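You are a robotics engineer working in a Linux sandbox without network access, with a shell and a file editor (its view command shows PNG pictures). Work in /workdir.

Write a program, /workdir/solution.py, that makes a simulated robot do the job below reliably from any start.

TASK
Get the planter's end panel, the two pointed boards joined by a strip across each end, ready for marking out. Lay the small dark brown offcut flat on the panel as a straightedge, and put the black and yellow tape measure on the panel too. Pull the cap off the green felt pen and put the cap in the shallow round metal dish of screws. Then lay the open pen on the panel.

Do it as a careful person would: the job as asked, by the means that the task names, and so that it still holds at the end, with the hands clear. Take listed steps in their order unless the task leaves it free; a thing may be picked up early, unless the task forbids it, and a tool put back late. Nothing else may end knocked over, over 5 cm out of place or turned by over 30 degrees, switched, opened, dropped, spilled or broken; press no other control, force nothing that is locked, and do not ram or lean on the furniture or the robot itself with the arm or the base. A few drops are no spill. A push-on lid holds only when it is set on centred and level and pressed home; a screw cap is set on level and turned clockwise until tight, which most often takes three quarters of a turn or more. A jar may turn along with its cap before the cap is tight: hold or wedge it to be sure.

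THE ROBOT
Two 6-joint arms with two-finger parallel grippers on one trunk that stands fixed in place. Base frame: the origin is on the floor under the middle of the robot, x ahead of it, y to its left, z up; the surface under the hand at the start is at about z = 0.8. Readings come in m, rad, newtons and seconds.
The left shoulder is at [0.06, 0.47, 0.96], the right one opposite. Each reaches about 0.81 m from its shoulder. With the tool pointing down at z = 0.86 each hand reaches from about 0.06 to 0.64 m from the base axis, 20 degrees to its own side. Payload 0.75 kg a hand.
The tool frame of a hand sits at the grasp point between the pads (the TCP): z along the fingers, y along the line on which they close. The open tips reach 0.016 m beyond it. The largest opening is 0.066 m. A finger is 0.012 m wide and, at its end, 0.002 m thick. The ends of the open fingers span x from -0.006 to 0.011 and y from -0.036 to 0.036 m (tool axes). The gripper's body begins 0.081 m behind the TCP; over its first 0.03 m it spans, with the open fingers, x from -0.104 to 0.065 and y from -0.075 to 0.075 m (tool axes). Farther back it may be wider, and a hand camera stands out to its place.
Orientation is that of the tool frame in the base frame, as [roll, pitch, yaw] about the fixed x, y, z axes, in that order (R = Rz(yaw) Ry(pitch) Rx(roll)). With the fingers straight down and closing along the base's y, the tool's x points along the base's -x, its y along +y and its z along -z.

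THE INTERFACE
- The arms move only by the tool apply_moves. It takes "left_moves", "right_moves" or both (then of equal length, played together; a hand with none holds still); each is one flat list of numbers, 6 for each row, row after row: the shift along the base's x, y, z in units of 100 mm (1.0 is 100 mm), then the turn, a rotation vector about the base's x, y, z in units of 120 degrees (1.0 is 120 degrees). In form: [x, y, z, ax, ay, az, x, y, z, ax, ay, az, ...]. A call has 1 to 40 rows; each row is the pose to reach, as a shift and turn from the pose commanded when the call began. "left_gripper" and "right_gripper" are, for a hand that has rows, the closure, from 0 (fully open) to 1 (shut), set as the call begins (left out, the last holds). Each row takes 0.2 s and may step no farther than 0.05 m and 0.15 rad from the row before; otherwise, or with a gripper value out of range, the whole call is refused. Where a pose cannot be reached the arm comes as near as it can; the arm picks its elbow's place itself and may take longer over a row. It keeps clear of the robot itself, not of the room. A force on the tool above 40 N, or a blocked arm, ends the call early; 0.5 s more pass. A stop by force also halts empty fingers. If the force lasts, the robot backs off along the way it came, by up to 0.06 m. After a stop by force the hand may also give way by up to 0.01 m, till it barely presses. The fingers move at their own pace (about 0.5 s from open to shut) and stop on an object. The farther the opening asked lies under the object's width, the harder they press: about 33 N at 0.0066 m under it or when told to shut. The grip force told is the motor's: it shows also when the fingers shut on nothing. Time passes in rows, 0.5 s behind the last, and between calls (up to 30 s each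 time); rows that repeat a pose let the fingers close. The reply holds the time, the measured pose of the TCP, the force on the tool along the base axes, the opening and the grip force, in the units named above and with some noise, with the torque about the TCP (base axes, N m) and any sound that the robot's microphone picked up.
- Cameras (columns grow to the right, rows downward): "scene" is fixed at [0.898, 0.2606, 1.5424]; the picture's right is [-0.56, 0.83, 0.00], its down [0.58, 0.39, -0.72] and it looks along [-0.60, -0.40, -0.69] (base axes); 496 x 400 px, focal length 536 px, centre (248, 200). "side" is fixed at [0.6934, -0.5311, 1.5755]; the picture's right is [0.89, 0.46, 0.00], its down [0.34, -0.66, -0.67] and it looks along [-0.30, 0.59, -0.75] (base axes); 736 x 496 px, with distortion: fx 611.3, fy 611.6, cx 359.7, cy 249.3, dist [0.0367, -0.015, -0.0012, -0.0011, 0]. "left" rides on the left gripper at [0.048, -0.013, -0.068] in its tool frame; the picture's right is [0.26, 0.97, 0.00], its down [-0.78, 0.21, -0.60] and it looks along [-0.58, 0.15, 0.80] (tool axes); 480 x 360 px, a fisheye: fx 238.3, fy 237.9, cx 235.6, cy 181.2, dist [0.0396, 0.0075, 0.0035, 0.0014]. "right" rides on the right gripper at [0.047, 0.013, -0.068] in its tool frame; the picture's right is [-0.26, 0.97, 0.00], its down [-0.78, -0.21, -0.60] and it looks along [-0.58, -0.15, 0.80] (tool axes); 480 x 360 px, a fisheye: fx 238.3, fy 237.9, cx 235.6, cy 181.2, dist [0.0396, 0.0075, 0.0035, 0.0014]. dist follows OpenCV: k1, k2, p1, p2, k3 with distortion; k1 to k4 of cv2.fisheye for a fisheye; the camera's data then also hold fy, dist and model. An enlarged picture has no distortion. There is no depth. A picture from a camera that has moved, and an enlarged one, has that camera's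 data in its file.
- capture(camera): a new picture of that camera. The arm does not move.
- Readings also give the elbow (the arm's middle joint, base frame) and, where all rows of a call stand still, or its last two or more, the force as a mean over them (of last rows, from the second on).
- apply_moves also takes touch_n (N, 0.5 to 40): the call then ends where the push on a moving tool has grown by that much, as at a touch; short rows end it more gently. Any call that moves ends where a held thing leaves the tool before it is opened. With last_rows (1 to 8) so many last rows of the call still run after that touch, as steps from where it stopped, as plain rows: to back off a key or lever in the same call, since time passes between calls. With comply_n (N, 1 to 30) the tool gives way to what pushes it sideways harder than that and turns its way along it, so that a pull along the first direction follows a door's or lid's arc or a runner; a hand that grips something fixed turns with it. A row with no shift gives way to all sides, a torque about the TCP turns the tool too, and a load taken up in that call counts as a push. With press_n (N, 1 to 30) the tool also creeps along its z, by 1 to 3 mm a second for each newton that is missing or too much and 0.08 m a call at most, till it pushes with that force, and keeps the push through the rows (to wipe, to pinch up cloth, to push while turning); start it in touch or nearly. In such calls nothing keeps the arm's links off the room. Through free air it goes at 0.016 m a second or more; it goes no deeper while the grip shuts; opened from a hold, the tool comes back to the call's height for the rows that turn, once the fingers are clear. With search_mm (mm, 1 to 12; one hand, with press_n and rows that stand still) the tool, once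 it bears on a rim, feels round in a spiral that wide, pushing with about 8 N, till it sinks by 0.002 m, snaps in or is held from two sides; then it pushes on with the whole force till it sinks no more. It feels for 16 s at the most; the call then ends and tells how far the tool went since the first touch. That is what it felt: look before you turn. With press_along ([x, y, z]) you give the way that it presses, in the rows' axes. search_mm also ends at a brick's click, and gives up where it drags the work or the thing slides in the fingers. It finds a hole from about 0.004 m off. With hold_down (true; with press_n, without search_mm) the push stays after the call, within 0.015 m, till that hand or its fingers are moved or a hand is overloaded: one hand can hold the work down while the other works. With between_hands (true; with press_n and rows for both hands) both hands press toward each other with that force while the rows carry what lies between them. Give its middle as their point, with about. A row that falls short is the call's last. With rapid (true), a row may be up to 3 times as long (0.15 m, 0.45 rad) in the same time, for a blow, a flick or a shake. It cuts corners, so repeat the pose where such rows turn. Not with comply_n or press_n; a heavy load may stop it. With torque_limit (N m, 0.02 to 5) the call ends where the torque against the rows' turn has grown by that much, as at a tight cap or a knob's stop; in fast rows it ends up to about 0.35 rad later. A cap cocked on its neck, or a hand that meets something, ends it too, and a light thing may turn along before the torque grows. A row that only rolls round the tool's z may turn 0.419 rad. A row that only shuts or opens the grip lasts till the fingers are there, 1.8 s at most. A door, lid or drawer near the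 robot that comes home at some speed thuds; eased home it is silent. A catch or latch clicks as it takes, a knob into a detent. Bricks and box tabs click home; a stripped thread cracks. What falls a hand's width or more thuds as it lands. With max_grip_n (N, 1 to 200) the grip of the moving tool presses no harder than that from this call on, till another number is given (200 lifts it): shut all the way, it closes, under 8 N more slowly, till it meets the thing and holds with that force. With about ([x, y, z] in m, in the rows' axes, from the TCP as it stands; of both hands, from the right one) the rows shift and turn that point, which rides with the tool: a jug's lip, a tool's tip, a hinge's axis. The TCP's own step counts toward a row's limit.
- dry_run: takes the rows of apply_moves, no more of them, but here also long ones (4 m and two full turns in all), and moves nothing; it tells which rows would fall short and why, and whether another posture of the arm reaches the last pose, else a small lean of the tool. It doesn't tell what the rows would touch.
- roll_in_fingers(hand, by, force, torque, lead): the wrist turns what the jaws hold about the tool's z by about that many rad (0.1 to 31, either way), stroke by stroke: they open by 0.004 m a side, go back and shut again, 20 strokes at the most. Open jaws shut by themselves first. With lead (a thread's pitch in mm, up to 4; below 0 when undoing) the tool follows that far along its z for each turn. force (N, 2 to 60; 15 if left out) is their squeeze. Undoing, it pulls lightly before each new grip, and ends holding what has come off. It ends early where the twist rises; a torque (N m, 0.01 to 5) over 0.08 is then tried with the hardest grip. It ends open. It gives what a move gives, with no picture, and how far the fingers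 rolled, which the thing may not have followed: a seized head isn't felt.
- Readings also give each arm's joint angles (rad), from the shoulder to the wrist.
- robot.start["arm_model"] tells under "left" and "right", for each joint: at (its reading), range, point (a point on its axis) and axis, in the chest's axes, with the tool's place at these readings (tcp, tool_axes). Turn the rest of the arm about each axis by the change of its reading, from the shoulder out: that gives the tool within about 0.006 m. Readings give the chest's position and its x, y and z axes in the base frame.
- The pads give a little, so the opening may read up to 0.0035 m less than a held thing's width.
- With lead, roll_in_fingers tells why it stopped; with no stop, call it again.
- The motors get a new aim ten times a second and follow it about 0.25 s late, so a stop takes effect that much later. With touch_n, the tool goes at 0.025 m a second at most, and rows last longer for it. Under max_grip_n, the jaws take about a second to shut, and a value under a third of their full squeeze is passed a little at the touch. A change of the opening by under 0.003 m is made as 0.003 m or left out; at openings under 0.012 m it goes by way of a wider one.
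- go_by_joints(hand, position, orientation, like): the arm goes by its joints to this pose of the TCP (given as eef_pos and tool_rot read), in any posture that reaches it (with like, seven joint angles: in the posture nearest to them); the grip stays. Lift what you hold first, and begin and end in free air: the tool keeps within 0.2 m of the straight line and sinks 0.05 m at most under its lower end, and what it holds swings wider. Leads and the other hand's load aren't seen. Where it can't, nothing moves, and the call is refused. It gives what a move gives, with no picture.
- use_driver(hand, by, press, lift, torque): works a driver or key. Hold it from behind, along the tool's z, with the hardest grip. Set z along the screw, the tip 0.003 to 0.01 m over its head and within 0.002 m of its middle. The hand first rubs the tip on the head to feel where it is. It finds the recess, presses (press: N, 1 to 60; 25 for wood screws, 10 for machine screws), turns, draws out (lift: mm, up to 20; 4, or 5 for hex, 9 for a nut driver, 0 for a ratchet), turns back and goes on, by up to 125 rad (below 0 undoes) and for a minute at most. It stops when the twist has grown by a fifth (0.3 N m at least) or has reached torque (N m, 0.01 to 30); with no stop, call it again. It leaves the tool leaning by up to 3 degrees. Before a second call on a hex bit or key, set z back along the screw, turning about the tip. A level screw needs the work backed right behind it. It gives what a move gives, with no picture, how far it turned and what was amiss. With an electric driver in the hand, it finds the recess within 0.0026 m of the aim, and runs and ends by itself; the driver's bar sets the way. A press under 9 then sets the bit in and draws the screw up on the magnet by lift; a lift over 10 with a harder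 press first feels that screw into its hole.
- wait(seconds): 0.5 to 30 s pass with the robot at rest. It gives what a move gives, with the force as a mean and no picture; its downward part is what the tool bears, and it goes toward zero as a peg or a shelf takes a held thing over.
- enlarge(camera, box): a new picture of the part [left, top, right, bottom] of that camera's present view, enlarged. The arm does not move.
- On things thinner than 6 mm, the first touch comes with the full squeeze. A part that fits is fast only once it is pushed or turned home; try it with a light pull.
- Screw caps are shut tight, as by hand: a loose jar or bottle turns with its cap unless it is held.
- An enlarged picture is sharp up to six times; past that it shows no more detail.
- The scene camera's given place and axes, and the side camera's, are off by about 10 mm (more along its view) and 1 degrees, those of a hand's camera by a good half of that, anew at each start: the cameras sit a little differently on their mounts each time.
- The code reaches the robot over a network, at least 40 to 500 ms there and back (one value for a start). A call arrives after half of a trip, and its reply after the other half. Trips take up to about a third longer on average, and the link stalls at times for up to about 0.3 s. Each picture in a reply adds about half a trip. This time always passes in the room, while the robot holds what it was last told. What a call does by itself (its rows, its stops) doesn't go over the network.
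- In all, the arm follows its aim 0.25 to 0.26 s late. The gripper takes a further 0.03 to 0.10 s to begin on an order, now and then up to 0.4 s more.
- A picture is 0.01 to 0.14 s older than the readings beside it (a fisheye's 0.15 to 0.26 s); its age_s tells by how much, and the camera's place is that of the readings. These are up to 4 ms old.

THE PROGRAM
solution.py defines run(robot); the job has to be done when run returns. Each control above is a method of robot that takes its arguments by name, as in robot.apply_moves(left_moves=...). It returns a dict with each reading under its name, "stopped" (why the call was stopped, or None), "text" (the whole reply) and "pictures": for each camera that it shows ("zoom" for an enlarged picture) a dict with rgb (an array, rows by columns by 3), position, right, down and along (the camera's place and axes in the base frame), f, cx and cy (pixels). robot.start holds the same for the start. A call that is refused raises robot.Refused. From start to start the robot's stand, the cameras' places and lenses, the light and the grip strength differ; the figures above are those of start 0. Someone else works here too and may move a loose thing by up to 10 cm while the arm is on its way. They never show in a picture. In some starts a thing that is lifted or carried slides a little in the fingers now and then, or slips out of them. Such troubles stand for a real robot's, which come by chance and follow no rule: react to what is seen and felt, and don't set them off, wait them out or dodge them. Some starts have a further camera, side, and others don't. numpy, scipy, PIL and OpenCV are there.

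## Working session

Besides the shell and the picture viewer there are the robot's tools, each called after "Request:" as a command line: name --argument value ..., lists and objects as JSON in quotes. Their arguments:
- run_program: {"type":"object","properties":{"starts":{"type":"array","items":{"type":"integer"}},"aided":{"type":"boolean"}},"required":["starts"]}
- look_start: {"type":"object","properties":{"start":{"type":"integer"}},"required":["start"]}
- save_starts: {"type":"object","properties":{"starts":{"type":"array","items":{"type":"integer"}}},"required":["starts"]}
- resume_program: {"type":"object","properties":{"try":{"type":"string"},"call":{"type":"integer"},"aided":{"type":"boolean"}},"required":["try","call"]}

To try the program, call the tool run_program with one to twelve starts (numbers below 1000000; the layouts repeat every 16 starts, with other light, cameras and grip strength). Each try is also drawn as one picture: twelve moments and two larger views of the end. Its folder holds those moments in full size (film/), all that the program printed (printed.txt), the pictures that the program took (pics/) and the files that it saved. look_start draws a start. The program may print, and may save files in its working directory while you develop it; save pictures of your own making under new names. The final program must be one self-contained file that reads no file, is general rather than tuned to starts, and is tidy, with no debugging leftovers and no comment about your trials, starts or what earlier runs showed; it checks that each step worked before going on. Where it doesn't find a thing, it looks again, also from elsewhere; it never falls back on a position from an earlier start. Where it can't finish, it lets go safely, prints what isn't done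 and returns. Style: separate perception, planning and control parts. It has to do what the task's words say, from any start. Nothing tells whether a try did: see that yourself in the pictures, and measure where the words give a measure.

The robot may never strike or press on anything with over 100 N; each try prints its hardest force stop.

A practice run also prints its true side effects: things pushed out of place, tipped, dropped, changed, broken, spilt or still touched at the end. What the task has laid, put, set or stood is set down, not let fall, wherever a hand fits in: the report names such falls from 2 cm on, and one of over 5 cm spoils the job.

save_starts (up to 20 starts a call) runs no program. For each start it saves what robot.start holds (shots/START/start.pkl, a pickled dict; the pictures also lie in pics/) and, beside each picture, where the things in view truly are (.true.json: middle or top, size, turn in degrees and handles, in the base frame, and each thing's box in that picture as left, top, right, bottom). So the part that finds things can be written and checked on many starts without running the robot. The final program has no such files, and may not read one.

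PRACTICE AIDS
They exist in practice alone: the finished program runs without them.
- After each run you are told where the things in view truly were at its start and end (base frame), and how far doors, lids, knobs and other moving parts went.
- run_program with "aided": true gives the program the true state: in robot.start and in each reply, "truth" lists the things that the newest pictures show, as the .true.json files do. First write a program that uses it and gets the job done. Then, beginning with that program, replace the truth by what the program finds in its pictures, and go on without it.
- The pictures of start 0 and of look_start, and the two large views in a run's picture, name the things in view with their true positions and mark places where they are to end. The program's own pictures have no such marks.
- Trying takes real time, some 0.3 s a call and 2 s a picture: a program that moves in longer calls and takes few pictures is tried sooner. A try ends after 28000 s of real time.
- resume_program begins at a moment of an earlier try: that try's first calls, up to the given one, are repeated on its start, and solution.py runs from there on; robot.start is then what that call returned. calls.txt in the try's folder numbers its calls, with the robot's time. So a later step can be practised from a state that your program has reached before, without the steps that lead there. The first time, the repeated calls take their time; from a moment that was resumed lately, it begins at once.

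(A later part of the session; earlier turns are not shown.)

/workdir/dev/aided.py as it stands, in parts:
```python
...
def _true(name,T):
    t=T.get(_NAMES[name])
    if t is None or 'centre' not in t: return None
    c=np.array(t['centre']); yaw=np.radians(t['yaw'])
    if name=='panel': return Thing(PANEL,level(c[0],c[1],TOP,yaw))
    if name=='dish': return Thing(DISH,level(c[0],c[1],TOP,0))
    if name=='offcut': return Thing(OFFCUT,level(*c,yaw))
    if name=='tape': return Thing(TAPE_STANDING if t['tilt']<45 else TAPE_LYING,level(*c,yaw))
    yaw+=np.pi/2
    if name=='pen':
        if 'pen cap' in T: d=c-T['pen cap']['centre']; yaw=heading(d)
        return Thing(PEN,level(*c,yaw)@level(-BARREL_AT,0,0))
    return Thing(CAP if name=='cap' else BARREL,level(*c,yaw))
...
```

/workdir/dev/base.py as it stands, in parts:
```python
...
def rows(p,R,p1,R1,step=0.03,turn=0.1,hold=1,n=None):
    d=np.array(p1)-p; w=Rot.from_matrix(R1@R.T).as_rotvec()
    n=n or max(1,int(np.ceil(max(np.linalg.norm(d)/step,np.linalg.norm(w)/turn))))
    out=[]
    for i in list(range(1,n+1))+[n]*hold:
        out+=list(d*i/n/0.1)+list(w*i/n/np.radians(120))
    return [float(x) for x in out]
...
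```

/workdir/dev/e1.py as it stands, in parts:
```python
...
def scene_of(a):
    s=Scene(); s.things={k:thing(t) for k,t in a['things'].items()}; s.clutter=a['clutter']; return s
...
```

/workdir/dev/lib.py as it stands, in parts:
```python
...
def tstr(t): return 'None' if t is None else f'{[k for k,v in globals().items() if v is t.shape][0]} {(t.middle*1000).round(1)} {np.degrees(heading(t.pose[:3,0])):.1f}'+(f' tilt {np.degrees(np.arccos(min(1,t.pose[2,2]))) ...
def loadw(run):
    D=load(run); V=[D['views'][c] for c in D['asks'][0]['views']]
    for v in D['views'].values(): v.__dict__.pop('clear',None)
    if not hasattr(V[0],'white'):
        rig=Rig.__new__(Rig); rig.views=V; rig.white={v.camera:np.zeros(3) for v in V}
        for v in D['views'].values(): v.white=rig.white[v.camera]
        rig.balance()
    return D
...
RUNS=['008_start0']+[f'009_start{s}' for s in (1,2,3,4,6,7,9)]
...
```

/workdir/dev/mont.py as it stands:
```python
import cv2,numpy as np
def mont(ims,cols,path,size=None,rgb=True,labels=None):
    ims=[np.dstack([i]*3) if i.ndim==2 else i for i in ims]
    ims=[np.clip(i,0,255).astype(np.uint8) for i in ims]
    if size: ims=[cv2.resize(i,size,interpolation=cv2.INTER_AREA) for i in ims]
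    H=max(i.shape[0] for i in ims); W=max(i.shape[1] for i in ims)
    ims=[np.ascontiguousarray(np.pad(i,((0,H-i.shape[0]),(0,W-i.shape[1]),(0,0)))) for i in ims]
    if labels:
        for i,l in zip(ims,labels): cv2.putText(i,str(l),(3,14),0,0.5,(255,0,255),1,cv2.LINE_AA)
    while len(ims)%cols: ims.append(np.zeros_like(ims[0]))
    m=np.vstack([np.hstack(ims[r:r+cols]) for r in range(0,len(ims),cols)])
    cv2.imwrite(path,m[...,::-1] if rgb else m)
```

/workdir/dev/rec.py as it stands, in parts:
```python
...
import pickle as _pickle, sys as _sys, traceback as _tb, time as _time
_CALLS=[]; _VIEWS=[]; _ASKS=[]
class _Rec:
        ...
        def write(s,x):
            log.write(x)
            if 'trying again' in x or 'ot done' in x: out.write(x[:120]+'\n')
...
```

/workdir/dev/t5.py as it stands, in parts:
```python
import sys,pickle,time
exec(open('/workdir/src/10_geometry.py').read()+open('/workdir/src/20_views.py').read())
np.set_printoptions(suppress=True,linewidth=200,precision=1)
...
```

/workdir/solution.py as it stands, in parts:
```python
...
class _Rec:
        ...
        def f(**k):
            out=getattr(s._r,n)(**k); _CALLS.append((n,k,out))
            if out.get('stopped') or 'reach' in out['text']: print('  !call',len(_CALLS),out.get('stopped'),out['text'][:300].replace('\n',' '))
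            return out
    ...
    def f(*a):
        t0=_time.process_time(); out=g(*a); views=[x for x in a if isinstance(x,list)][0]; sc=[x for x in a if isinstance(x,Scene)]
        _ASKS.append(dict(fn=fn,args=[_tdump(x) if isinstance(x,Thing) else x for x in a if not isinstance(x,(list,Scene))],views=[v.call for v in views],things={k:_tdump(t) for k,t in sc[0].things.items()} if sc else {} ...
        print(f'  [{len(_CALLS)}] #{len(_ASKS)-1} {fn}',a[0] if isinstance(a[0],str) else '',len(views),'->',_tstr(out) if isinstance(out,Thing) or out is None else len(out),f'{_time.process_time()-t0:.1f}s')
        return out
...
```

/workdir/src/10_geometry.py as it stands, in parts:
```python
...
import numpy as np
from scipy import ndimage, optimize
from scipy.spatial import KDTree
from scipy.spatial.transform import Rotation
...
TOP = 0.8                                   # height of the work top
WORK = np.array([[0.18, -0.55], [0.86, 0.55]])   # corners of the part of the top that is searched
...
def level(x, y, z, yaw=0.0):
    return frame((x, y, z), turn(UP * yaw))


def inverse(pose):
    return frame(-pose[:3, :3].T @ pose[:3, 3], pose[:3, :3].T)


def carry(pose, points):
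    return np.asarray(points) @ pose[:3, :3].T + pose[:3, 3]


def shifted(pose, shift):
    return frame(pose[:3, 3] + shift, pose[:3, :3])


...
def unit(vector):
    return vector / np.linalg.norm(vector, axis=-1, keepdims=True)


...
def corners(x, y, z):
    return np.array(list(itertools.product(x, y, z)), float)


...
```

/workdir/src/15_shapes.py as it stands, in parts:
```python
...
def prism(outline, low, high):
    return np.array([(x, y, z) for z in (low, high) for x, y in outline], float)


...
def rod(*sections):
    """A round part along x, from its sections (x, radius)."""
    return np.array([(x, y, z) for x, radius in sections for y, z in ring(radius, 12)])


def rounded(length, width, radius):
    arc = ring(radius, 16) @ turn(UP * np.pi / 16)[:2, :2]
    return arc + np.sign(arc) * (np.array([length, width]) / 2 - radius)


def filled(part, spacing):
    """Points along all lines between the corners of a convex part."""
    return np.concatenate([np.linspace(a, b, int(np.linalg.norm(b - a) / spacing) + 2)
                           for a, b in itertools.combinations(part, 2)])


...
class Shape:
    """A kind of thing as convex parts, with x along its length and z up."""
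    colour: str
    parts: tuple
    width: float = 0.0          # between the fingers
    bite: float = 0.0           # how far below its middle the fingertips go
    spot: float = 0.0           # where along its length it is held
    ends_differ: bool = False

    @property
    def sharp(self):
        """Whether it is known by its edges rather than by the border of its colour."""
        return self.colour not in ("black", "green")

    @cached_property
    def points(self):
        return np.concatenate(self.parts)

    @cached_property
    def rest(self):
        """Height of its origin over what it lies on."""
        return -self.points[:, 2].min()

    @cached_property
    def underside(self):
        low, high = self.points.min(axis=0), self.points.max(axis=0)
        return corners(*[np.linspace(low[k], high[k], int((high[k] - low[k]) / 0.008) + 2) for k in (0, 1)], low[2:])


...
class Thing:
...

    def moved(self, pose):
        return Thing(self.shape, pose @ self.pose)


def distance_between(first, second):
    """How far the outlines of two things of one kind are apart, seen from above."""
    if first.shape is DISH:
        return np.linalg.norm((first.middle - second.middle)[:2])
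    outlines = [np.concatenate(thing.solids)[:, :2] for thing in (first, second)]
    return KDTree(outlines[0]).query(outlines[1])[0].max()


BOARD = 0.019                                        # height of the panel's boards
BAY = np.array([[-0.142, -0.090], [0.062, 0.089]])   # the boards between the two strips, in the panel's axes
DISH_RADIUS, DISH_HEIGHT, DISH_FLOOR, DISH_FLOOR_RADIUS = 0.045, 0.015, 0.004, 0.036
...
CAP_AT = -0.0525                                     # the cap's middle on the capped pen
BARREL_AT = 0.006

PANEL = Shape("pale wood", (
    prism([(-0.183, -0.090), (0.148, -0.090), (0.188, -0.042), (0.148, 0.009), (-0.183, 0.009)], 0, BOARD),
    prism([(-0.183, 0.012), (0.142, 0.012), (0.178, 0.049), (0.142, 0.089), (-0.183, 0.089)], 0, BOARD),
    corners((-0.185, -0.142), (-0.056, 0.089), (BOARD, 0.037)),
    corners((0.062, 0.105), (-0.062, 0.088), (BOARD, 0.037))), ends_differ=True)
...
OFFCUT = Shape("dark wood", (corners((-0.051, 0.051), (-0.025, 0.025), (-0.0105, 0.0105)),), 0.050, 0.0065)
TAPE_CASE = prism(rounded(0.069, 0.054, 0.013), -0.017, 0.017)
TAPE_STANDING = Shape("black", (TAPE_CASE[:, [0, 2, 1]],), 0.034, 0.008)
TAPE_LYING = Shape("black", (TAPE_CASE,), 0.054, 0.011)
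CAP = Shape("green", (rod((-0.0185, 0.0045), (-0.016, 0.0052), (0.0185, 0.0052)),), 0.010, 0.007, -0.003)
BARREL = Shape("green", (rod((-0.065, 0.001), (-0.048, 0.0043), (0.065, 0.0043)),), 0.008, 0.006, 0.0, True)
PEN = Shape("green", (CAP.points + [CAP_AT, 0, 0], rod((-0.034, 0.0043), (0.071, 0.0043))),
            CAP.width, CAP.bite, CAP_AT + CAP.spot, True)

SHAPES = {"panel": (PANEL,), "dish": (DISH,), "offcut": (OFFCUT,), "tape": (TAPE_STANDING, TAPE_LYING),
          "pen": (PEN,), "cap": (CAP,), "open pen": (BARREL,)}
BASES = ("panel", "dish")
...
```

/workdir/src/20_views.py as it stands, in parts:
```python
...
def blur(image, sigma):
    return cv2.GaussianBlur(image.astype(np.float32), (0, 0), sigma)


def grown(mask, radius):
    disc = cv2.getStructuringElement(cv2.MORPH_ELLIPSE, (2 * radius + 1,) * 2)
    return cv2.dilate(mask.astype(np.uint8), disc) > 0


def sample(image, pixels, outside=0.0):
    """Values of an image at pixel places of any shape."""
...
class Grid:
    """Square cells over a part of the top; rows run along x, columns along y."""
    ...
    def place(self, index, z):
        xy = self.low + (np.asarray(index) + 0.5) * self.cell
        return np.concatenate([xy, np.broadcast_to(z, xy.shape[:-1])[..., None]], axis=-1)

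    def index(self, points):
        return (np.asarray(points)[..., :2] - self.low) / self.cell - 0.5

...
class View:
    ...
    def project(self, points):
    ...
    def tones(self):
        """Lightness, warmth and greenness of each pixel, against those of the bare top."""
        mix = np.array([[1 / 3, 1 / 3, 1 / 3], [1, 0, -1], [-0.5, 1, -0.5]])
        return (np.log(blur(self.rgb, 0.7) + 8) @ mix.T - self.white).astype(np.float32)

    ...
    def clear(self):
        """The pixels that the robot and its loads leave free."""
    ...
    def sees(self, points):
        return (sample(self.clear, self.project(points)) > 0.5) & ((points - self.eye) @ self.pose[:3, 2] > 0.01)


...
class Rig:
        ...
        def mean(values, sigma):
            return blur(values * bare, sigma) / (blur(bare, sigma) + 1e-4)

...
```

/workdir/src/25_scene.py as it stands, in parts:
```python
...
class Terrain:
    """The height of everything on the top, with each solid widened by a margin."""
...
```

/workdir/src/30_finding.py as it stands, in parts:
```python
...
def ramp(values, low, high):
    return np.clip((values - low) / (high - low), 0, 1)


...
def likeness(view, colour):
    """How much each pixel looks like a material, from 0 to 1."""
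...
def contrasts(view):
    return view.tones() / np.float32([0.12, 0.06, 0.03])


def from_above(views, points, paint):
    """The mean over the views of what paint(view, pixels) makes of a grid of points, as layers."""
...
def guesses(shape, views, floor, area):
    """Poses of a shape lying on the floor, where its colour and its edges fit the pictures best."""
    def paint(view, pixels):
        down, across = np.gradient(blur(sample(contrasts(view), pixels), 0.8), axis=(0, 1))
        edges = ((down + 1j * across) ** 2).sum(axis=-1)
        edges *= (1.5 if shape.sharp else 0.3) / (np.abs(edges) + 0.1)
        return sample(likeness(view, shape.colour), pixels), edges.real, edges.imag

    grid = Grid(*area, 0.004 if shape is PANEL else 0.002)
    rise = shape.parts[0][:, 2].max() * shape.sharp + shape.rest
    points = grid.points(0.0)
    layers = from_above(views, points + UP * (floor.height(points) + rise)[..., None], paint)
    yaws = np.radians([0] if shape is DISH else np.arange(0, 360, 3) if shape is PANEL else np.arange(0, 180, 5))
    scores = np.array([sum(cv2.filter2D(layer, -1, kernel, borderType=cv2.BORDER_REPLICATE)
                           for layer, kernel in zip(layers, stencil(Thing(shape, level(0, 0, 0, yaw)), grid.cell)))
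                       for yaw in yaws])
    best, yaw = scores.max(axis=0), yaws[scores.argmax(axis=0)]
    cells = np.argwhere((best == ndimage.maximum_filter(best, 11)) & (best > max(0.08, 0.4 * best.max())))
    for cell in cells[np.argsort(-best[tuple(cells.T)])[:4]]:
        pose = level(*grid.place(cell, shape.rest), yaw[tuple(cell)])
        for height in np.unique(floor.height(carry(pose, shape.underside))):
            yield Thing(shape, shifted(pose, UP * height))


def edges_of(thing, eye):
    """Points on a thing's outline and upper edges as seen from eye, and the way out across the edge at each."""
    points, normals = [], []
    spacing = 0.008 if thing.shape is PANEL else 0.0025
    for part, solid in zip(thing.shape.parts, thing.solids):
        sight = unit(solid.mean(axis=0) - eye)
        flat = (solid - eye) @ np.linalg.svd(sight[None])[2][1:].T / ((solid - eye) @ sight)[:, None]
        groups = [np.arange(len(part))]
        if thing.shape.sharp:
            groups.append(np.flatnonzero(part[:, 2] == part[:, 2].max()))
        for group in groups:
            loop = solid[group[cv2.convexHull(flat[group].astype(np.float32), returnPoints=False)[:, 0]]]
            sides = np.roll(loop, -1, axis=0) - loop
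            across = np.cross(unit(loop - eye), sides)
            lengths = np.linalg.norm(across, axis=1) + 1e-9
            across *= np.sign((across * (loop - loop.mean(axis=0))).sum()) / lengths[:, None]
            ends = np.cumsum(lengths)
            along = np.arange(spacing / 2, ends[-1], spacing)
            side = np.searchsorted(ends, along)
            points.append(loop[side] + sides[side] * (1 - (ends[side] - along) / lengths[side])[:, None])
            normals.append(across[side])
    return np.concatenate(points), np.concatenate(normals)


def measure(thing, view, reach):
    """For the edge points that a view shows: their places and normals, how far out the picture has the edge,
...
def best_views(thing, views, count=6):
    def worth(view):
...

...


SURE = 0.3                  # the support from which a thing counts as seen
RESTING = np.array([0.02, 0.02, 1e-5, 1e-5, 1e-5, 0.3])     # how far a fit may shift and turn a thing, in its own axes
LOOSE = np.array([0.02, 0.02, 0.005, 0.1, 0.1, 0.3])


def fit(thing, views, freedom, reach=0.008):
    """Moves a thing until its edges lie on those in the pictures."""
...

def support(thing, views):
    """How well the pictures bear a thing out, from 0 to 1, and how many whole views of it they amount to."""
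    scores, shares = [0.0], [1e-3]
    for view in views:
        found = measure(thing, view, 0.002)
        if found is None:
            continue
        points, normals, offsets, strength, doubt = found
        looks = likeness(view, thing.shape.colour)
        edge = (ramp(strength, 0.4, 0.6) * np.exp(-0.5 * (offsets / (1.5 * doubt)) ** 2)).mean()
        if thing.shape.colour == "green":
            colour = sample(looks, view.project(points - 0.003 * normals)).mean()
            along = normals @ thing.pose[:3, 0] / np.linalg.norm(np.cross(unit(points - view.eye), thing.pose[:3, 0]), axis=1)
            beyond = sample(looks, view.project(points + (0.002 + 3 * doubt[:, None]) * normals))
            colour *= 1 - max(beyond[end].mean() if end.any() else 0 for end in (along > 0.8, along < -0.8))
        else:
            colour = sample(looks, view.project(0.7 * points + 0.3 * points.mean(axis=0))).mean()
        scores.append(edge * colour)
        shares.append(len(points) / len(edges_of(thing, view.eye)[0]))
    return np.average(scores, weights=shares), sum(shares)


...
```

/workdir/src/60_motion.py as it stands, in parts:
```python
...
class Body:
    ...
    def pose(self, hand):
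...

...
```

```bash
cd /workdir && python - <<'E'
p='src/15_shapes.py'; s=open(p).read()
a=s.index('TAPE_CASE ='); b=s.index('CAP = Shape')
s=s[:a]+'''TAPE_CASE = prism([(-0.034, -0.018), (-0.026, -0.027), (0.031, -0.027), (0.0325, 0.011), (0.018, 0.025),
                   (-0.026, 0.026), (-0.034, 0.019)], -0.016, 0.016)
TAPES = (Shape("black", (TAPE_CASE[:, [0, 2, 1]],), 0.034, 0.008, ends_differ=True),      # standing, and on either side
         *(Shape("black", (TAPE_CASE * [1, side, 1],), 0.054, 0.011, ends_differ=True) for side in (1, -1)))
'''+s[b:]
s=s.replace('(TAPE_STANDING, TAPE_LYING)','TAPES')
s=s.replace('rod((-0.065, 0.001), (-0.048, 0.0043), (0.065, 0.0043))','rod((-0.060, 0.001), (-0.041, 0.0043), (0.065, 0.0043))')
a=s.index('def rounded'); b=s.index('def filled'); s=s[:a]+s[b:]
s=s.replace('''    @cached_property
    def rest(self):''','''    @cached_property
    def faces(self):
        return [ConvexHull(part).equations for part in self.parts]

    @cached_property
    def rest(self):''')
s=s.replace('''    def moved(self, pose):
        return Thing(self.shape, pose @ self.pose)
''','''    def moved(self, pose):
        return Thing(self.shape, pose @ self.pose)

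    def hides(self, points, eye):
        """Which points lie in or behind one of its parts, seen from eye."""
        points, eye = carry(inverse(self.pose), points), carry(inverse(self.pose), eye)
        hidden = np.zeros(len(points), bool)
        for faces in self.shape.faces:
            rate = (eye - points) @ faces[:, :3].T + 1e-12
            crossing = -(points @ faces[:, :3].T + faces[:, 3] + 0.0005) / rate
            hidden |= np.where(rate < 0, crossing, 0).max(axis=1).clip(0) < np.where(rate > 0, crossing, 1).min(axis=1)
        return hidden
''')
open(p,'w').write(s)
p='src/10_geometry.py'; s=open(p).read()
s=s.replace('from scipy.spatial import KDTree','from scipy.spatial import ConvexHull, KDTree').replace('from scipy import ndimage, optimize','from scipy import ndimage')
open(p,'w').write(s)

p='src/30_finding.py'; s=open(p).read()
s=s.replace('''    return np.concatenate(points), np.concatenate(normals)
''','''    points, normals = np.concatenate(points), np.concatenate(normals)
    shown = ~thing.hides(points, eye) if len(thing.shape.parts) > 1 else slice(None)
    return points[shown], normals[shown]
''')
a=s.index('def support'); 
s=s[:a]+'''def colour_of(thing, view, points, normals, doubt):
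    """How far a view shows the thing's colour inside these edge points and, for a rod, no farther than its ends."""
    looks = likeness(view, thing.shape.colour)
    if thing.shape.colour != "green":
        return sample(looks, view.project(0.7 * points + 0.3 * points.mean(axis=0))).mean()
    axis = thing.pose[:3, 0]
    outward = normals @ axis / np.linalg.norm(np.cross(unit(points - view.eye), axis), axis=1)
    beyond = sample(looks, view.project(points + (0.002 + 3 * doubt[:, None]) * normals))
    ends = [(way * outward > 0.8) & (way * (points - thing.middle) @ axis > 0) for way in (1, -1)]
    spill = max(beyond[end].mean() if end.any() else 0 for end in ends)
    return sample(looks, view.project(points - 0.003 * normals)).mean() * (1 - spill)


def support(thing, views):
    """How well the pictures bear a thing out, from 0 to 1, and how many whole views of it they amount to."""
    scores, shares, endwise = [], [], []
    for view in views:
        found = measure(thing, view, 0.002)
        if found is not None:
            points, normals, offsets, strength, doubt = found
            match = ramp(strength, 0.4, 0.6) * np.exp(-0.5 * (offsets / (1.5 * doubt)) ** 2)
            scores.append(match * colour_of(thing, view, points, normals, doubt))
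            shares.append(len(points) / len(edges_of(thing, view.eye)[0]))
            endwise.append(np.abs(normals @ thing.pose[:3, 0]) > np.abs(normals @ thing.pose[:3, 1]))
    if not scores:
        return 0.0, 0.0
    scores, endwise = np.concatenate(scores), np.concatenate(endwise)
    groups = [group for group in (endwise, ~endwise) if group.sum() > 10 and thing.shape.colour != "green"]
    return min([scores.mean()] + [1.2 * scores[group].mean() for group in groups]), sum(shares)


def both_ways(thing):
    """A thing and, if its ends differ, the same turned end for end."""
    return [thing] + [Thing(thing.shape, thing.pose @ level(0, 0, 0, np.pi))] * thing.shape.ends_differ


def find(name, views, scene, near=None):
    """The thing of that name as the pictures show it, within reach of `near` or anywhere; or None."""
    floor, found = scene.floor(name), []
    for shape in SHAPES[name]:
        radius = 0.15 + np.abs(shape.points).max()
        area = WORK if near is None else np.clip([near[:2] - radius, near[:2] + radius], *WORK)
        for guess in guesses(shape, views, floor, area):
            chosen = best_views(guess, views)
            for thing in both_ways(guess):
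                flat = fit(thing, chosen, RESTING)
                found.append((support(flat, chosen)[0], flat))
                if name not in BASES:
                    loose = fit(flat, chosen, LOOSE)
                    found.append((0.85 * support(loose, chosen)[0], loose))
    score, thing = max(found, key=lambda option: option[0], default=(0, None))
    return thing if score > SURE else None


def confirm(name, views, scene):
    """A known thing fitted anew to pictures of its place, or None if they do not show it there."""
    thing = fit(scene.things[name], views, RESTING)
    return thing if support(thing, views)[0] > SURE else None


def confirm_held(pen, views):
    """The pen as the pictures show it in the hand, or None."""
    for view in views:
        view.loads = []
    pen = fit(pen, views, IN_THE_AIR, 0.025)
    return pen if support(pen, views)[0] > SURE else None


def find_screws(views, dish):
    """Points on the bottom of the dish where the pictures are busiest."""
    def paint(view, pixels):
        light = sample(contrasts(view), pixels)[..., 0]
        return [blur(np.abs(light - blur(light, 3.0)), 1.0)]

    points = Grid(dish.middle - 0.05, dish.middle + 0.05, 0.001).points(TOP + DISH_FLOOR + 0.002)
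    inside = np.linalg.norm((points - dish.middle)[..., :2], axis=-1) < DISH_FLOOR_RADIUS - 0.005
    busy = from_above(views, points, paint)[0][inside]
    return points[inside][busy > np.percentile(busy, 70)]


def find_clutter(views, scene):
    """Solids round all else that stands up from the top: places in the air that no view sees the bare top through."""
    def paint(view, pixels):
        light, warm, green = np.moveaxis(sample(view.tones(), pixels), -1, 0)
        tinted = (warm > 0.25) | (np.abs(green) > 0.12)
        return tinted | (light < -0.7), tinted

    grid, known, solids = Grid(*WORK, 0.005), Terrain(scene.solids(), 0.02), []
    for height in TOP + np.arange(0.015, 0.2, 0.025):
        points = grid.points(height)
        covered, tinted = from_above(views, points, paint)
        filled_in = (covered > 0.8) & (tinted > 0.4) & (known.height(points) < TOP + 0.001)
        labels, count = ndimage.label(ndimage.binary_opening(filled_in, np.ones((4, 4))))
        for label in range(1, count + 1):
            cells = np.argwhere(grown(labels == label, 1))
            solids.append(grid.place(cells[ConvexHull(cells).vertices], height + 0.025))
    return solids
'''
s=s.replace('''LOOSE = np.array([0.02, 0.02, 0.005, 0.1, 0.1, 0.3])
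''','''LOOSE = np.array([0.02, 0.02, 0.005, 0.1, 0.1, 0.3])
IN_THE_AIR = np.array([0.01, 0.01, 0.01, 1e-5, 0.2, 0.1])
''')
s=s.replace("np.arange(0, 360, 3) if shape is PANEL else np.arange(0, 180, 5))","np.arange(0, 360, 3) if shape is PANEL else np.arange(0, 180, 5))")
open(p,'w').write(s)
E
cd dev && sed -i 's/TAPE_STANDING if/TAPES[0] if/; s/else TAPE_LYING/else TAPES[1]/' aided.py && cat >> lib.py <<'E'
from scipy import optimize
TAPE_STANDING,TAPE_LYING,TAPE_LYING2=TAPES
E
sed -i 's/^_CALLS=\[\]; _VIEWS=\[\]; _ASKS=\[\]/_CALLS=[]; _VIEWS=[]; _ASKS=[]; TAPE_STANDING,TAPE_LYING,TAPE_LYING2=TAPES/' rec.py
(timeout 550 python e1.py 008_start0 009_start1 009_start2 009_start3 > /tmp/o1 2>&1 &) ; timeout 550 python e1.py 009_start4 009_start6 009_start7 009_start9 > /tmp/o2 2>&1; sleep 5; cat /tmp/o1 /tmp/o2 | sort -k3,3 -s | grep -v "dish\|offcut 14"
```

```text
start0 19 cap 4 [ 2.5 -1.1 -0.8] -180 tilt 0 good 0.72 0.76 flip 0.00 bad 0.00 0.4s
start1 19 cap 4 [-2.1  3.4 -0.7] 34 tilt 2 good 0.72 0.90 flip 0.00 bad 0.00 0.4s
start3 19 cap 3 [ 1.9 -0.3 -0.9] -165 tilt 2 good 0.60 0.81 flip 0.00 bad 0.00 0.3s
start4 19 cap 4 [ 1.6  1.2 -0. ] -173 tilt 3 good 0.58 0.76 flip 0.00 bad 0.00 0.4s
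start6 19 cap 4 [3.5 0.6 0.2] -180 tilt 0 good 0.80 0.80 flip 0.00 bad 0.00 0.3s
start7 19 cap 4 [-1.8 -0.   0.2] -1 tilt 0 good 0.86 0.86 flip 0.00 bad 0.00 0.4s
start9 19 cap 4 [2.2 2.2 0.2] -0 tilt 0 good 0.83 0.84 flip 0.00 bad 0.00 0.4s
start0 9 offcut 4 [ 1.9 -1.   0.5] -1 tilt 0 good 0.61 0.65 flip 0.00 bad 0.03 0.7s
start1 9 offcut 4 [-0.5  4.5  0.5] -0 tilt 0 good 0.80 0.84 flip 0.00 bad 0.28 0.7s
start2 9 offcut 4 [1.  1.8 0.5] -0 tilt 0 good 0.78 0.86 flip 0.00 bad 0.02 1.0s
start3 9 offcut 4 [ 1.9 -0.6  0.5] -0 tilt 0 good 0.64 0.67 flip 0.00 bad 0.01 0.7s
start4 9 offcut 4 [ 2.1 -0.   0.5] 0 tilt 0 good 0.79 0.80 flip 0.00 bad 0.00 0.5s
start6 9 offcut 4 [4.3 0.3 0.5] -0 tilt 0 good 0.62 0.67 flip 0.00 bad 0.02 0.9s
start7 9 offcut 4 [-2.7 -0.5  0.5] -0 tilt 0 good 0.78 0.80 flip 0.00 bad 0.28 0.7s
start9 9 offcut 4 [2.6 1.6 0.5] -1 tilt 0 good 0.64 0.72 flip 0.00 bad 0.13 0.7s
start0 21 open pen 4 [ 2.6 -0.9  1.3] 0 tilt 0 good 0.93 0.93 flip 0.43 bad 0.00 0.6s
start1 21 open pen 4 [0.7 4.5 1.3] 0 tilt 0 good 0.78 0.81 flip 0.62 bad 0.00 0.5s
start3 21 open pen 4 [ 2.  -0.7  1.3] -0 tilt 0 good 0.85 0.86 flip 0.44 bad 0.00 0.6s
start4 21 open pen 4 [ 2.7 -0.2  1.3] 1 tilt 0 good 0.81 0.84 flip 0.69 bad 0.00 0.5s
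start6 21 open pen 4 [ 5.1 -0.1  1.3] -0 tilt 0 good 0.85 0.86 flip 0.55 bad 0.00 0.6s
start7 21 open pen 4 [-1.5  0.   1.3] -1 tilt 0 good 0.89 0.91 flip 0.53 bad 0.00 0.5s
start9 21 open pen 4 [3.2 1.6 1.3] 0 tilt 0 good 0.81 0.82 flip 0.70 bad 0.00 0.5s
start0 0 panel 14 [ 1.3 -1.4 -0. ] 0 tilt 0 good 0.55 flip 0.08 bad 0.28 3.2s
start1 0 panel 14 [-1.7  4.6 -0. ] 0 tilt 0 good 0.72 flip 0.15 bad 0.39 2.9s
start2 0 panel 14 [-0.6  1.1 -0. ] -0 tilt 0 good 0.63 flip 0.13 bad 0.37 2.9s
start3 0 panel 14 [ 0.3 -0.7 -0. ] -0 tilt 0 good 0.49 flip 0.07 bad 0.27 3.1s
start4 0 panel 14 [ 0.3  0.4 -0. ] 0 tilt 0 good 0.72 flip 0.13 bad 0.40 3.0s
start6 0 panel 14 [ 3.5  0.6 -0. ] 0 tilt 0 good 0.61 flip 0.09 bad 0.31 3.0s
start7 0 panel 14 [-3.6  0.3 -0. ] -0 tilt 0 good 0.66 flip 0.11 bad 0.37 2.9s
start9 0 panel 14 [ 1.1  1.4 -0. ] 0 tilt 0 good 0.45 flip 0.08 bad 0.09 3.0s
start0 4 pen 14 [ 1.1 -0.9  1.2] 179 tilt 0 good 0.67 0.69 flip 0.77 bad 0.00 1.8s
start1 4 pen 14 [-1.7  3.6  1.2] 179 tilt 0 good 0.49 0.50 flip 0.66 bad 0.00 1.9s
start2 4 pen 14 [0.2 1.7 1.2] 179 tilt 0 good 0.65 0.68 flip 0.80 bad 0.00 1.9s
start3 4 pen 14 [ 0.6 -0.4  1.2] 179 tilt 0 good 0.59 0.61 flip 0.76 bad 0.00 1.9s
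start4 4 pen 14 [-0.1  0.1  1.2] 180 tilt 0 good 0.42 0.48 flip 0.68 bad 0.00 1.9s
start6 4 pen 14 [ 2.1 -0.   1.2] 179 tilt 0 good 0.64 0.65 flip 0.69 bad 0.00 1.9s
start7 4 pen 14 [-3.   0.1  1.2] 179 tilt 0 good 0.39 0.44 flip 0.67 bad 0.00 1.8s
start9 4 pen 14 [0.8 1.8 1.2] 179 tilt 0 good 0.56 0.58 flip 0.64 bad 0.00 1.9s
start0 3 tape 14 [ 3.7 -1.2 -0. ] 0 tilt 0 good 0.70 0.70 flip 0.60 bad 0.45 6.4s
start0 13 tape 4 [ 3.4 -1.4  1. ] 1 tilt 0 good 0.71 0.73 flip 0.37 bad 0.27 1.3s
start1 3 tape 14 [ 1.1  4.  -0. ] -0 tilt 0 good 0.71 0.72 flip 0.64 bad 0.41 6.2s
start1 13 tape 4 [-0.3  3.5  1. ] 0 tilt 0 good 0.69 0.73 flip 0.38 bad 0.35 1.4s
start2 3 tape 14 [ 1.2  1.2 -0. ] -0 tilt 0 good 0.73 0.73 flip 0.64 bad 0.65 5.9s
start2 13 tape 4 [0.9 1.2 1. ] -0 tilt 0 good 0.74 0.75 flip 0.22 bad 0.37 1.6s
start3 3 tape 14 [ 2.4 -0.3 -0. ] 0 tilt 0 good 0.72 0.73 flip 0.60 bad 0.47 6.4s
start3 13 tape 4 [ 1.8 -0.6  1. ] 2 tilt 0 good 0.68 0.66 flip 0.38 bad 0.29 1.4s
start4 3 tape 14 [ 2.9 -0.8 -0. ] 1 tilt 0 good 0.70 0.71 flip 0.64 bad 0.37 6.5s
start4 13 tape 4 [ 2.9 -0.3  1. ] 1 tilt 0 good 0.73 0.73 flip 0.34 bad 0.26 1.4s
start6 3 tape 14 [ 6.9 -0.1 -0. ] 1 tilt 0 good 0.69 0.69 flip 0.58 bad 0.36 6.2s
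start6 13 tape 4 [5.3 0.5 1. ] 1 tilt 0 good 0.75 0.77 flip 0.39 bad 0.29 1.4s
start7 3 tape 14 [-1.4 -0.3 -0. ] -0 tilt 0 good 0.71 0.72 flip 0.63 bad 0.40 6.3s
start7 13 tape 4 [-2.4  0.4  1. ] 1 tilt 0 good 0.70 0.71 flip 0.39 bad 0.39 1.4s
start9 3 tape 14 [ 3.3  1.7 -0. ] -0 tilt 0 good 0.64 0.64 flip 0.55 bad 0.44 6.2s
start9 13 tape 4 [3.2 1.2 1. ] 1 tilt 0 good 0.57 0.57 flip 0.39 bad 0.24 1.4s
```

```bash
cd /workdir/dev && cat > c4.py <<'E'
from lib import *
ims=[]
for run in RUNS:
    D=loadw(run); rows=[]
    for k in (4,15,16):
        if k>=len(D['asks']): continue
        a=D['asks'][k]; V=[D['views'][c] for c in a['views']]; t=thing(a['out']); W=best_views(t,V); t=fit(t,W,RESTING)
        for v in W:
            ax=t.pose[:3,0]; c=t.middle+np.outer(np.arange(-.08,.08,.0004),ax); s=unit(v.eye-c); ac=unit(np.cross(s,ax)); up=unit(np.cross(ax,ac))
            r=np.arange(-.008,.008,.0004)[:,None,None]; P=c+r*ac+np.sqrt(np.maximum(.0046**2-r*r,0))*up
            im=sample(v.rgb,v.project(P)); im[~v.sees(P)]//=3; rows.append(im)
        rows.append(np.zeros((6,400,3),np.uint8))
    ims.append(np.vstack(rows))
mont(ims,4,'/tmp/a.png')
E
python c4.py
```

```text
(no output)
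```

View /tmp/a.png

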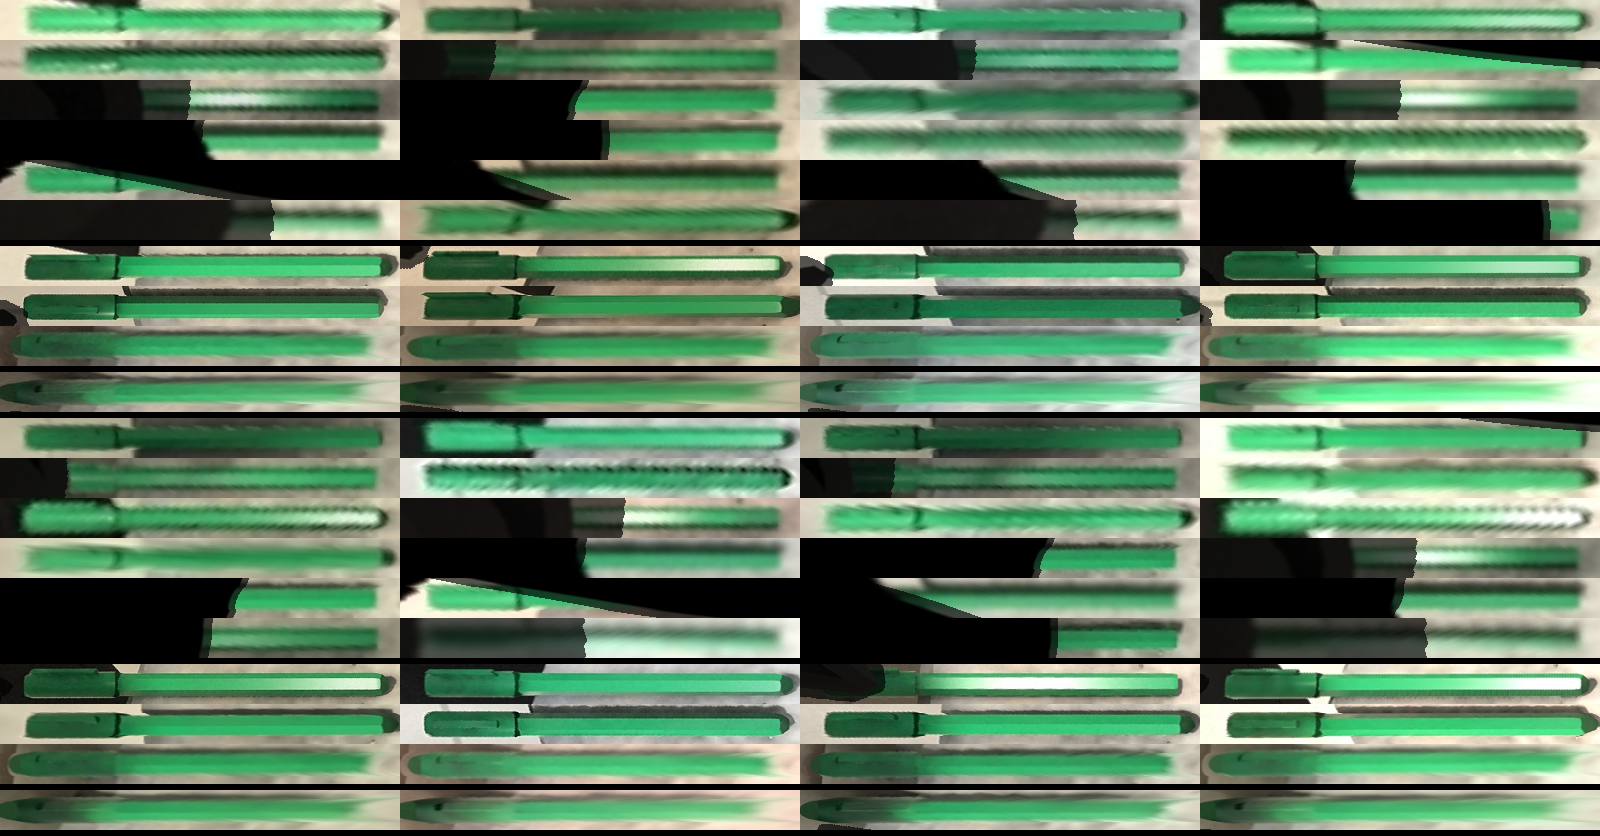

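```bash
cd /workdir && python - <<'E'
p='src/30_finding.py'; s=open(p).read()
s=s.replace('''(way * (points - thing.middle) @ axis > 0) for way in (1, -1)]''','''(way * (points - thing.middle) @ axis > 0.7 * thing.shape.points[:, 0].max())
            for way in (1, -1)]''')
s=s.replace('''def find(name,''','''def cap_first(pen, views):
    """The pen, turned end for end if the dark joint between cap and barrel shows on its other half."""
    joints = np.zeros(2)
    for view in views:
        across = unit(np.cross(view.eye - pen.middle, pen.pose[:3, 0]))
        axes = np.array([pen.pose[:3, 0], across, np.cross(pen.pose[:3, 0], across)])
        strip = corners(JOINT_AT + np.linspace(-0.007, 0.007, 29), (-0.002, 0, 0.002), (0.004,))
        points = pen.middle + np.array([strip, strip * [-1, 1, 1]]) @ axes
        if view.sees(points).all():
            light = sample(contrasts(view), view.project(points))[..., 0].reshape(2, -1, 3).mean(axis=2)
            joints += (np.minimum(light[:, :-12], light[:, 12:]) - light[:, 6:-6]).max(axis=1).clip(0)
    return both_ways(pen)[int(joints[1] > joints[0] + 0.2)], joints


def find(name,''')
s=s.replace('''    return thing if score > SURE else None
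''','''    if score < SURE:
        return None
    if name == "pen":
        print(cap_first(thing, views)[1], thing.pose[0, 0])
    return cap_first(thing, views)[0] if name == "pen" else thing
''')
s=s.replace('''    return thing if support(thing, views)[0] > SURE else None


def confirm_held''','''    if support(thing, views)[0] < SURE:
        return None
    if name == "pen":
        print(cap_first(thing, views)[1], thing.pose[0, 0])
    return cap_first(thing, views)[0] if name == "pen" else thing


def confirm_held''')
open(p,'w').write(s)
p='src/15_shapes.py'; s=open(p).read()
s=s.replace('''BARREL_AT = 0.006
''','''JOINT_AT, BARREL_AT = -0.034, 0.006
''').replace("rod((-0.034, 0.0043), (0.071, 0.0043))","rod((JOINT_AT, 0.0043), (0.071, 0.0043))")
open(p,'w').write(s)
E
cd dev && cat > e2.py <<'E'
from e1 import *
rng=np.random.default_rng(0); np.set_printoptions(precision=2)
for run in sys.argv[1:] or RUNS:
    D=loadw(run)
    for k,a in enumerate(D['asks']):
        V=[D['views'][c] for c in a['views']]; tr=thing(a['out']) if a['fn'] in('find','confirm','confirm_held') else None
        if a['fn']=='find' and a['args'][0]=='pen':
            LOG.clear(); t=find('pen',V,scene_of(a)); print(run[-6:],'findpen',tstr(t),max(r[0] for r,x in LOG))
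        if a['fn'] not in('confirm','confirm_held'): continue
        n=a['args'][0] if a['fn']=='confirm' else 'held'; out=[]; sc=scene_of(a)
        for d in ((0,0,0),(.005,-.004,0),(.03,0,0),(0,.03,0),(-.06,.01,0),(0.01,0.015,0.01 if n=='held' else 0)):
            LOG.clear(); b=Thing(tr.shape,shifted(tr.pose,d))
            if n=='held':
                for v in V: v.__dict__.pop('clear',None)
                t=confirm_held(b,V)
            else:
                sc.things[n]=b
                import io,contextlib
                with contextlib.redirect_stdout(io.StringIO() if any(d) else sys.stdout): t=confirm(n,V,sc)
            (s,seen),f=LOG[-1]
            out.append(f'{s:.2f}/{seen:.1f} {((f.middle-tr.middle)*1000).round(1)}' if not any(d) else f'{s:.2f}@{distance_between(f,f0)*1000:.0f}')
            if not any(d): f0=f
        print(run[-6:],n,len(V),*out)
E
(timeout 550 python e2.py 008_start0 009_start1 009_start2 009_start3 > /tmp/o1 2>&1 &) ; timeout 550 python e2.py 009_start4 009_start6 009_start7 009_start9 > /tmp/o2 2>&1; sleep 3; cat /tmp/o1 /tmp/o2 | sort -k2,3 -s | awk '$2!="panel" || NR%2'
```

```text
[10.3   0.06] 0.9999935246193336
[14.75  0.02] 0.9999885648359828
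[11.75  0.1 ] 0.9999858169856952
[15.12  0.15] 0.9999903734944818
[12.46  0.2 ] 0.9999689012534784
[4.3  0.39] 0.9999465042390293
[0.09 0.  ] 0.9999925207866797
[0.16 0.  ] 0.9999496944536302
[0.03 0.  ] 0.9999895664550462
[0.13 0.  ] 0.999998440102441
[0.17 0.  ] 0.9999593633670524
[0.09 0.  ] 0.9999827769949506
[4.22 0.02] 0.9999926083040171
[3.28 0.03] 0.999962051515936
[3.22 0.09] 0.9998947769666855
[3.09 0.1 ] 0.9999794242696635
[1.08 0.13] 0.9999706141798739
[9.16 0.15] 0.999933843231058
[9.26 0.15] 0.9999624552665667
[2.94 0.18] 0.9999799054530076
[1.69 0.23] 0.9999406020370878
[9.56 0.4 ] 0.9999313617767741
[0. 0.] 0.9999705027172264
[0. 0.] 0.9999849274321324
start0 dish 2 0.09/1.5 [ 1.4 -0.4 -0. ] 0.09@0 0.03@31 0.03@32 0.01@60 0.03@16
start3 dish 2 0.20/1.6 [ 1.2 -0.5 -0. ] 0.20@0 0.05@33 0.07@26 0.01@65 0.07@12
start6 dish 2 0.16/1.5 [ 3.8  0.5 -0. ] 0.16@0 0.03@30 0.04@33 0.00@60 0.03@8
start1 dish 3 0.21/1.6 [ 0.   4.5 -0. ] 0.21@0 0.04@29 0.06@29 0.00@59 0.07@9
start4 dish 3 0.14/2.2 [ 2.3  1.2 -0. ] 0.14@0 0.05@24 0.04@31 0.02@64 0.07@15
start7 dish 3 0.14/1.7 [-1.   0.3 -0. ] 0.14@0 0.02@30 0.06@31 0.02@62 0.10@14
start9 dish 3 0.18/2.4 [ 2.1  1.7 -0. ] 0.18@0 0.05@30 0.05@31 0.00@62 0.12@16
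start0 findpen PEN [315.4 140.9 805.2] -0.6 0.8850590086333036
start1 findpen PEN [362.6 195.8 805.2] -0.4 0.815648998243003
start2 findpen PEN [314.5 193.6 805.2] -0.8 0.8924851798298166
start3 findpen PEN [314.9 141.8 805.2] -0.4 0.8323565867185253
start4 findpen PEN [364.1 192.1 805.2] -0.2 0.841599230206607
start6 findpen PEN [316.4 141.8 805.2] -0.4 0.8191396583565795
start7 findpen PEN [361.2 192.1 805.2] -0.6 0.9035716233626212
start9 findpen PEN [315.  143.8 805.2] -0.5 0.7704905028393456
start0 held 4 0.89/2.9 [ 1.8 -0.4  0.3] 0.89@0 0.89@0 0.15@24 0.00@63 0.20@12
start1 held 4 0.84/1.3 [-1.5  4.2  0.6] 0.85@0 0.00@33 0.14@20 0.00@59 0.24@14
start3 held 4 0.89/2.0 [0.8 1.  0.9] 0.89@0 0.90@1 0.15@22 0.00@62 0.30@14
start4 held 4 0.80/1.7 [ 0.9 -0.3  1.1] 0.80@0 0.12@13 0.13@22 0.00@62 0.13@15
start6 held 4 0.91/2.5 [2.7 0.8 1.3] 0.91@0 0.91@0 0.20@23 0.00@63 0.20@13
start7 held 4 0.77/1.7 [-2.5 -0.1 -1. ] 0.76@1 0.00@33 0.16@22 0.00@58 0.17@17
start9 held 4 0.90/2.4 [ 1.7  4.3 -3.3] 0.90@0 0.90@0 0.10@23 0.00@63 0.89@2
start0 offcut 1 0.49/0.7 [ 2.4 -1.6 -0. ] 0.49@0 0.31@25 0.72@34 0.07@63 0.49@0
start1 offcut 1 0.58/0.8 [-0.4  2.   0. ] 0.57@0 0.12@29 0.31@39 0.06@59 0.23@17
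start2 offcut 1 0.89/0.7 [ 0.9  1.4 -0. ] 0.89@0 0.07@28 0.07@22 0.00@58 0.89@0
start3 offcut 1 0.73/0.8 [ 0.6 -1.6 -0. ] 0.74@0 0.36@22 0.57@44 0.02@67 0.31@15
start4 offcut 1 0.74/0.8 [ 2.  -0.9  0. ] 0.74@0 0.19@24 0.52@49 0.03@61 0.22@15
start6 offcut 1 0.83/0.8 [ 3.9 -0.5  0. ] 0.83@0 0.16@29 0.39@40 0.01@57 0.31@14
start7 offcut 1 0.51/0.8 [-2.8 -0.3 -0. ] 0.51@0 0.21@26 0.09@18 0.16@58 0.18@25
start9 offcut 1 0.81/0.8 [ 2.4  0.9 -0. ] 0.81@0 0.22@25 0.58@42 0.00@57 0.30@13
start0 offcut 3 0.75/2.0 [ 1.9 -0.7 -0. ] 0.75@0 0.04@29 0.19@28 0.00@57 0.18@15
start1 offcut 3 0.70/1.7 [-0.7  3.6 -0. ] 0.70@0 0.08@36 0.07@28 0.00@56 0.70@0
start2 offcut 3 0.86/2.4 [ 1.3  1.  -0. ] 0.86@0 0.03@29 0.16@28 0.00@56 0.16@17
start3 offcut 3 0.77/1.6 [ 1.2 -0.7 -0. ] 0.77@0 0.05@34 0.18@29 0.00@61 0.27@16
start4 offcut 3 0.78/1.6 [ 1.7 -0.1  0. ] 0.78@0 0.02@33 0.02@33 0.00@68 0.06@12
start6 offcut 3 0.83/2.0 [ 3.5  0.3 -0. ] 0.83@0 0.03@33 0.04@28 0.00@61 0.83@0
start7 offcut 3 0.73/1.3 [-2.1  0.2 -0. ] 0.73@0 0.03@38 0.08@27 0.00@56 0.13@13
start9 offcut 3 0.80/1.9 [ 2.1  1.4 -0. ] 0.80@0 0.02@31 0.06@28 0.00@70 0.80@0
start0 panel 3 0.57/1.6 [ 1.5 -1.3 -0. ] 0.57@1 0.06@25 0.09@30 0.11@64 0.58@0
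start0 panel 3 0.54/1.9 [ 1.6 -1.3 -0. ] 0.55@1 0.09@22 0.16@30 0.14@67 0.19@12
start1 panel 3 0.65/2.2 [-0.9  5.1 -0. ] 0.64@1 0.41@44 0.22@28 0.17@62 0.64@0
start2 panel 3 0.63/1.7 [-0.3  0.7 -0. ] 0.63@0 0.14@20 0.12@30 0.12@61 0.63@0
start3 panel 3 0.51/1.6 [ 0.4 -1.  -0. ] 0.51@0 0.06@26 0.09@29 0.13@60 0.50@4
start3 panel 3 0.52/2.1 [ 0.4 -1.  -0. ] 0.52@0 0.10@24 0.14@30 0.15@66 0.24@13
start4 panel 3 0.68/1.9 [ 0.7 -0.5 -0. ] 0.68@0 0.11@20 0.14@30 0.14@62 0.28@15
start6 panel 3 0.63/1.6 [ 3.9  1.1 -0. ] 0.63@0 0.08@24 0.11@29 0.15@64 0.63@0
start6 panel 3 0.59/1.9 [ 3.6  0.2 -0. ] 0.59@0 0.11@18 0.16@29 0.19@72 0.32@20
start7 panel 3 0.59/2.1 [-3.5  0.5 -0. ] 0.59@0 0.31@44 0.13@31 0.15@54 0.36@18
start9 panel 3 0.44/1.7 [ 1.4  1.9 -0. ] 0.44@0 0.15@17 0.12@31 0.14@56 0.45@4
start9 panel 3 0.46/2.0 [ 1.8  2.3 -0. ] 0.46@0 0.19@17 0.17@23 0.16@62 0.31@15
start0 pen 1 0.85/1.0 [ 1.7 -1.6 -0. ] 0.85@0 0.07@27 0.00@32 0.21@59 0.00@19
start1 pen 1 0.84/1.0 [ 0.   3.6 -0. ] 0.84@0 0.00@34 0.00@27 0.14@58 0.84@0
start2 pen 1 0.90/1.0 [ 1.1  1.2 -0. ] 0.90@0 0.00@28 0.00@30 0.10@59 0.00@17
start3 pen 1 0.85/1.0 [ 2.5 -0.4 -0. ] 0.85@0 0.14@31 0.00@31 0.05@60 0.00@18
start4 pen 1 0.85/1.0 [ 0.5 -0.6 -0. ] 0.85@0 0.05@29 0.00@31 0.16@59 0.00@19
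start6 pen 1 0.85/1.0 [ 3.4 -0.4 -0. ] 0.85@0 0.05@27 0.00@31 0.08@60 0.00@17
start7 pen 1 0.87/1.0 [-2.   0.7 -0. ] 0.87@0 0.05@35 0.00@30 0.11@56 0.00@19
start9 pen 1 0.83/1.0 [ 1.9  0.7 -0. ] 0.83@0 0.04@31 0.00@30 0.16@60 0.00@17
start0 pen 3 0.89/3.0 [ 1.8 -1.6  0. ] 0.89@0 0.12@15 0.00@32 0.06@56 0.89@0
start1 pen 3 0.83/3.0 [-1.2  3.3  0. ] 0.83@0 0.03@22 0.00@27 0.06@50 0.83@0
start2 pen 3 0.86/3.0 [0.6 1.7 0. ] 0.85@0 0.13@18 0.00@29 0.08@53 0.85@0
start3 pen 3 0.88/3.0 [ 1.3 -0.5  0. ] 0.88@0 0.08@21 0.00@31 0.08@50 0.88@0
start4 pen 3 0.84/3.0 [ 0.1 -0.3  0. ] 0.84@0 0.05@17 0.00@31 0.01@48 0.84@0
start6 pen 3 0.87/3.0 [ 2.7 -0.5  0. ] 0.87@0 0.03@15 0.00@31 0.08@51 0.00@17
start7 pen 3 0.81/2.8 [-2.3  0.1  0. ] 0.81@0 0.06@24 0.00@31 0.08@47 0.43@7
start9 pen 3 0.77/3.0 [ 1.2  1.4 -0. ] 0.77@0 0.01@18 0.00@29 0.12@52 0.77@0
start0 tape 1 0.65/0.9 [ 1.3 -0.7  0. ] 0.66@0 0.00@25 0.00@36 0.04@66 0.36@4
start1 tape 1 0.30/0.7 [-6.2  6.5  0. ] 0.47@9 0.33@36 0.04@27 0.00@55 0.06@18
start2 tape 1 0.42/0.9 [-3.7  2.   0. ] 0.38@1 0.01@29 0.00@37 0.22@62 0.13@11
start3 tape 1 0.61/0.9 [-1.9  0.3  0. ] 0.61@0 0.00@31 0.01@36 0.04@59 0.11@11
start4 tape 1 0.15/0.9 [-6.1 -0.1  0. ] 0.09@9 0.42@40 0.02@36 0.11@55 0.05@21
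start6 tape 1 0.54/0.9 [3.9 0.6 0. ] 0.54@0 0.53@7 0.01@31 0.02@66 0.54@0
start7 tape 1 0.25/0.8 [-2.5  1.2  0. ] 0.30@13 0.42@37 0.00@37 0.14@57 0.04@19
start9 tape 1 0.64/0.9 [0.2 2.1 0. ] 0.64@0 0.00@26 0.01@39 0.09@59 0.39@4
start0 tape 3 0.62/2.5 [ 3.9 -1.1  0. ] 0.62@0 0.07@13 0.01@43 0.02@65 0.62@0
start1 tape 3 0.68/2.5 [0.8 3.5 0. ] 0.68@0 0.05@25 0.04@38 0.01@65 0.68@0
start2 tape 3 0.64/2.7 [0.3 1.3 0. ] 0.63@0 0.01@24 0.04@23 0.01@59 0.02@11
start3 tape 3 0.67/2.6 [ 2.3 -0.2  0. ] 0.67@0 0.02@23 0.03@24 0.02@63 0.67@0
start4 tape 3 0.58/2.4 [ 2.6 -1.1  0. ] 0.58@0 0.12@13 0.01@39 0.01@68 0.58@0
start6 tape 3 0.65/2.9 [ 6.4 -0.1  0. ] 0.65@0 0.65@0 0.02@43 0.01@63 0.65@0
start7 tape 3 0.63/2.4 [-1.5 -0.1  0. ] 0.63@0 0.06@19 0.01@36 0.01@58 0.62@0
start9 tape 3 0.67/2.8 [2.6 1.5 0. ] 0.67@0 0.13@11 0.00@35 0.01@59 0.67@0
```

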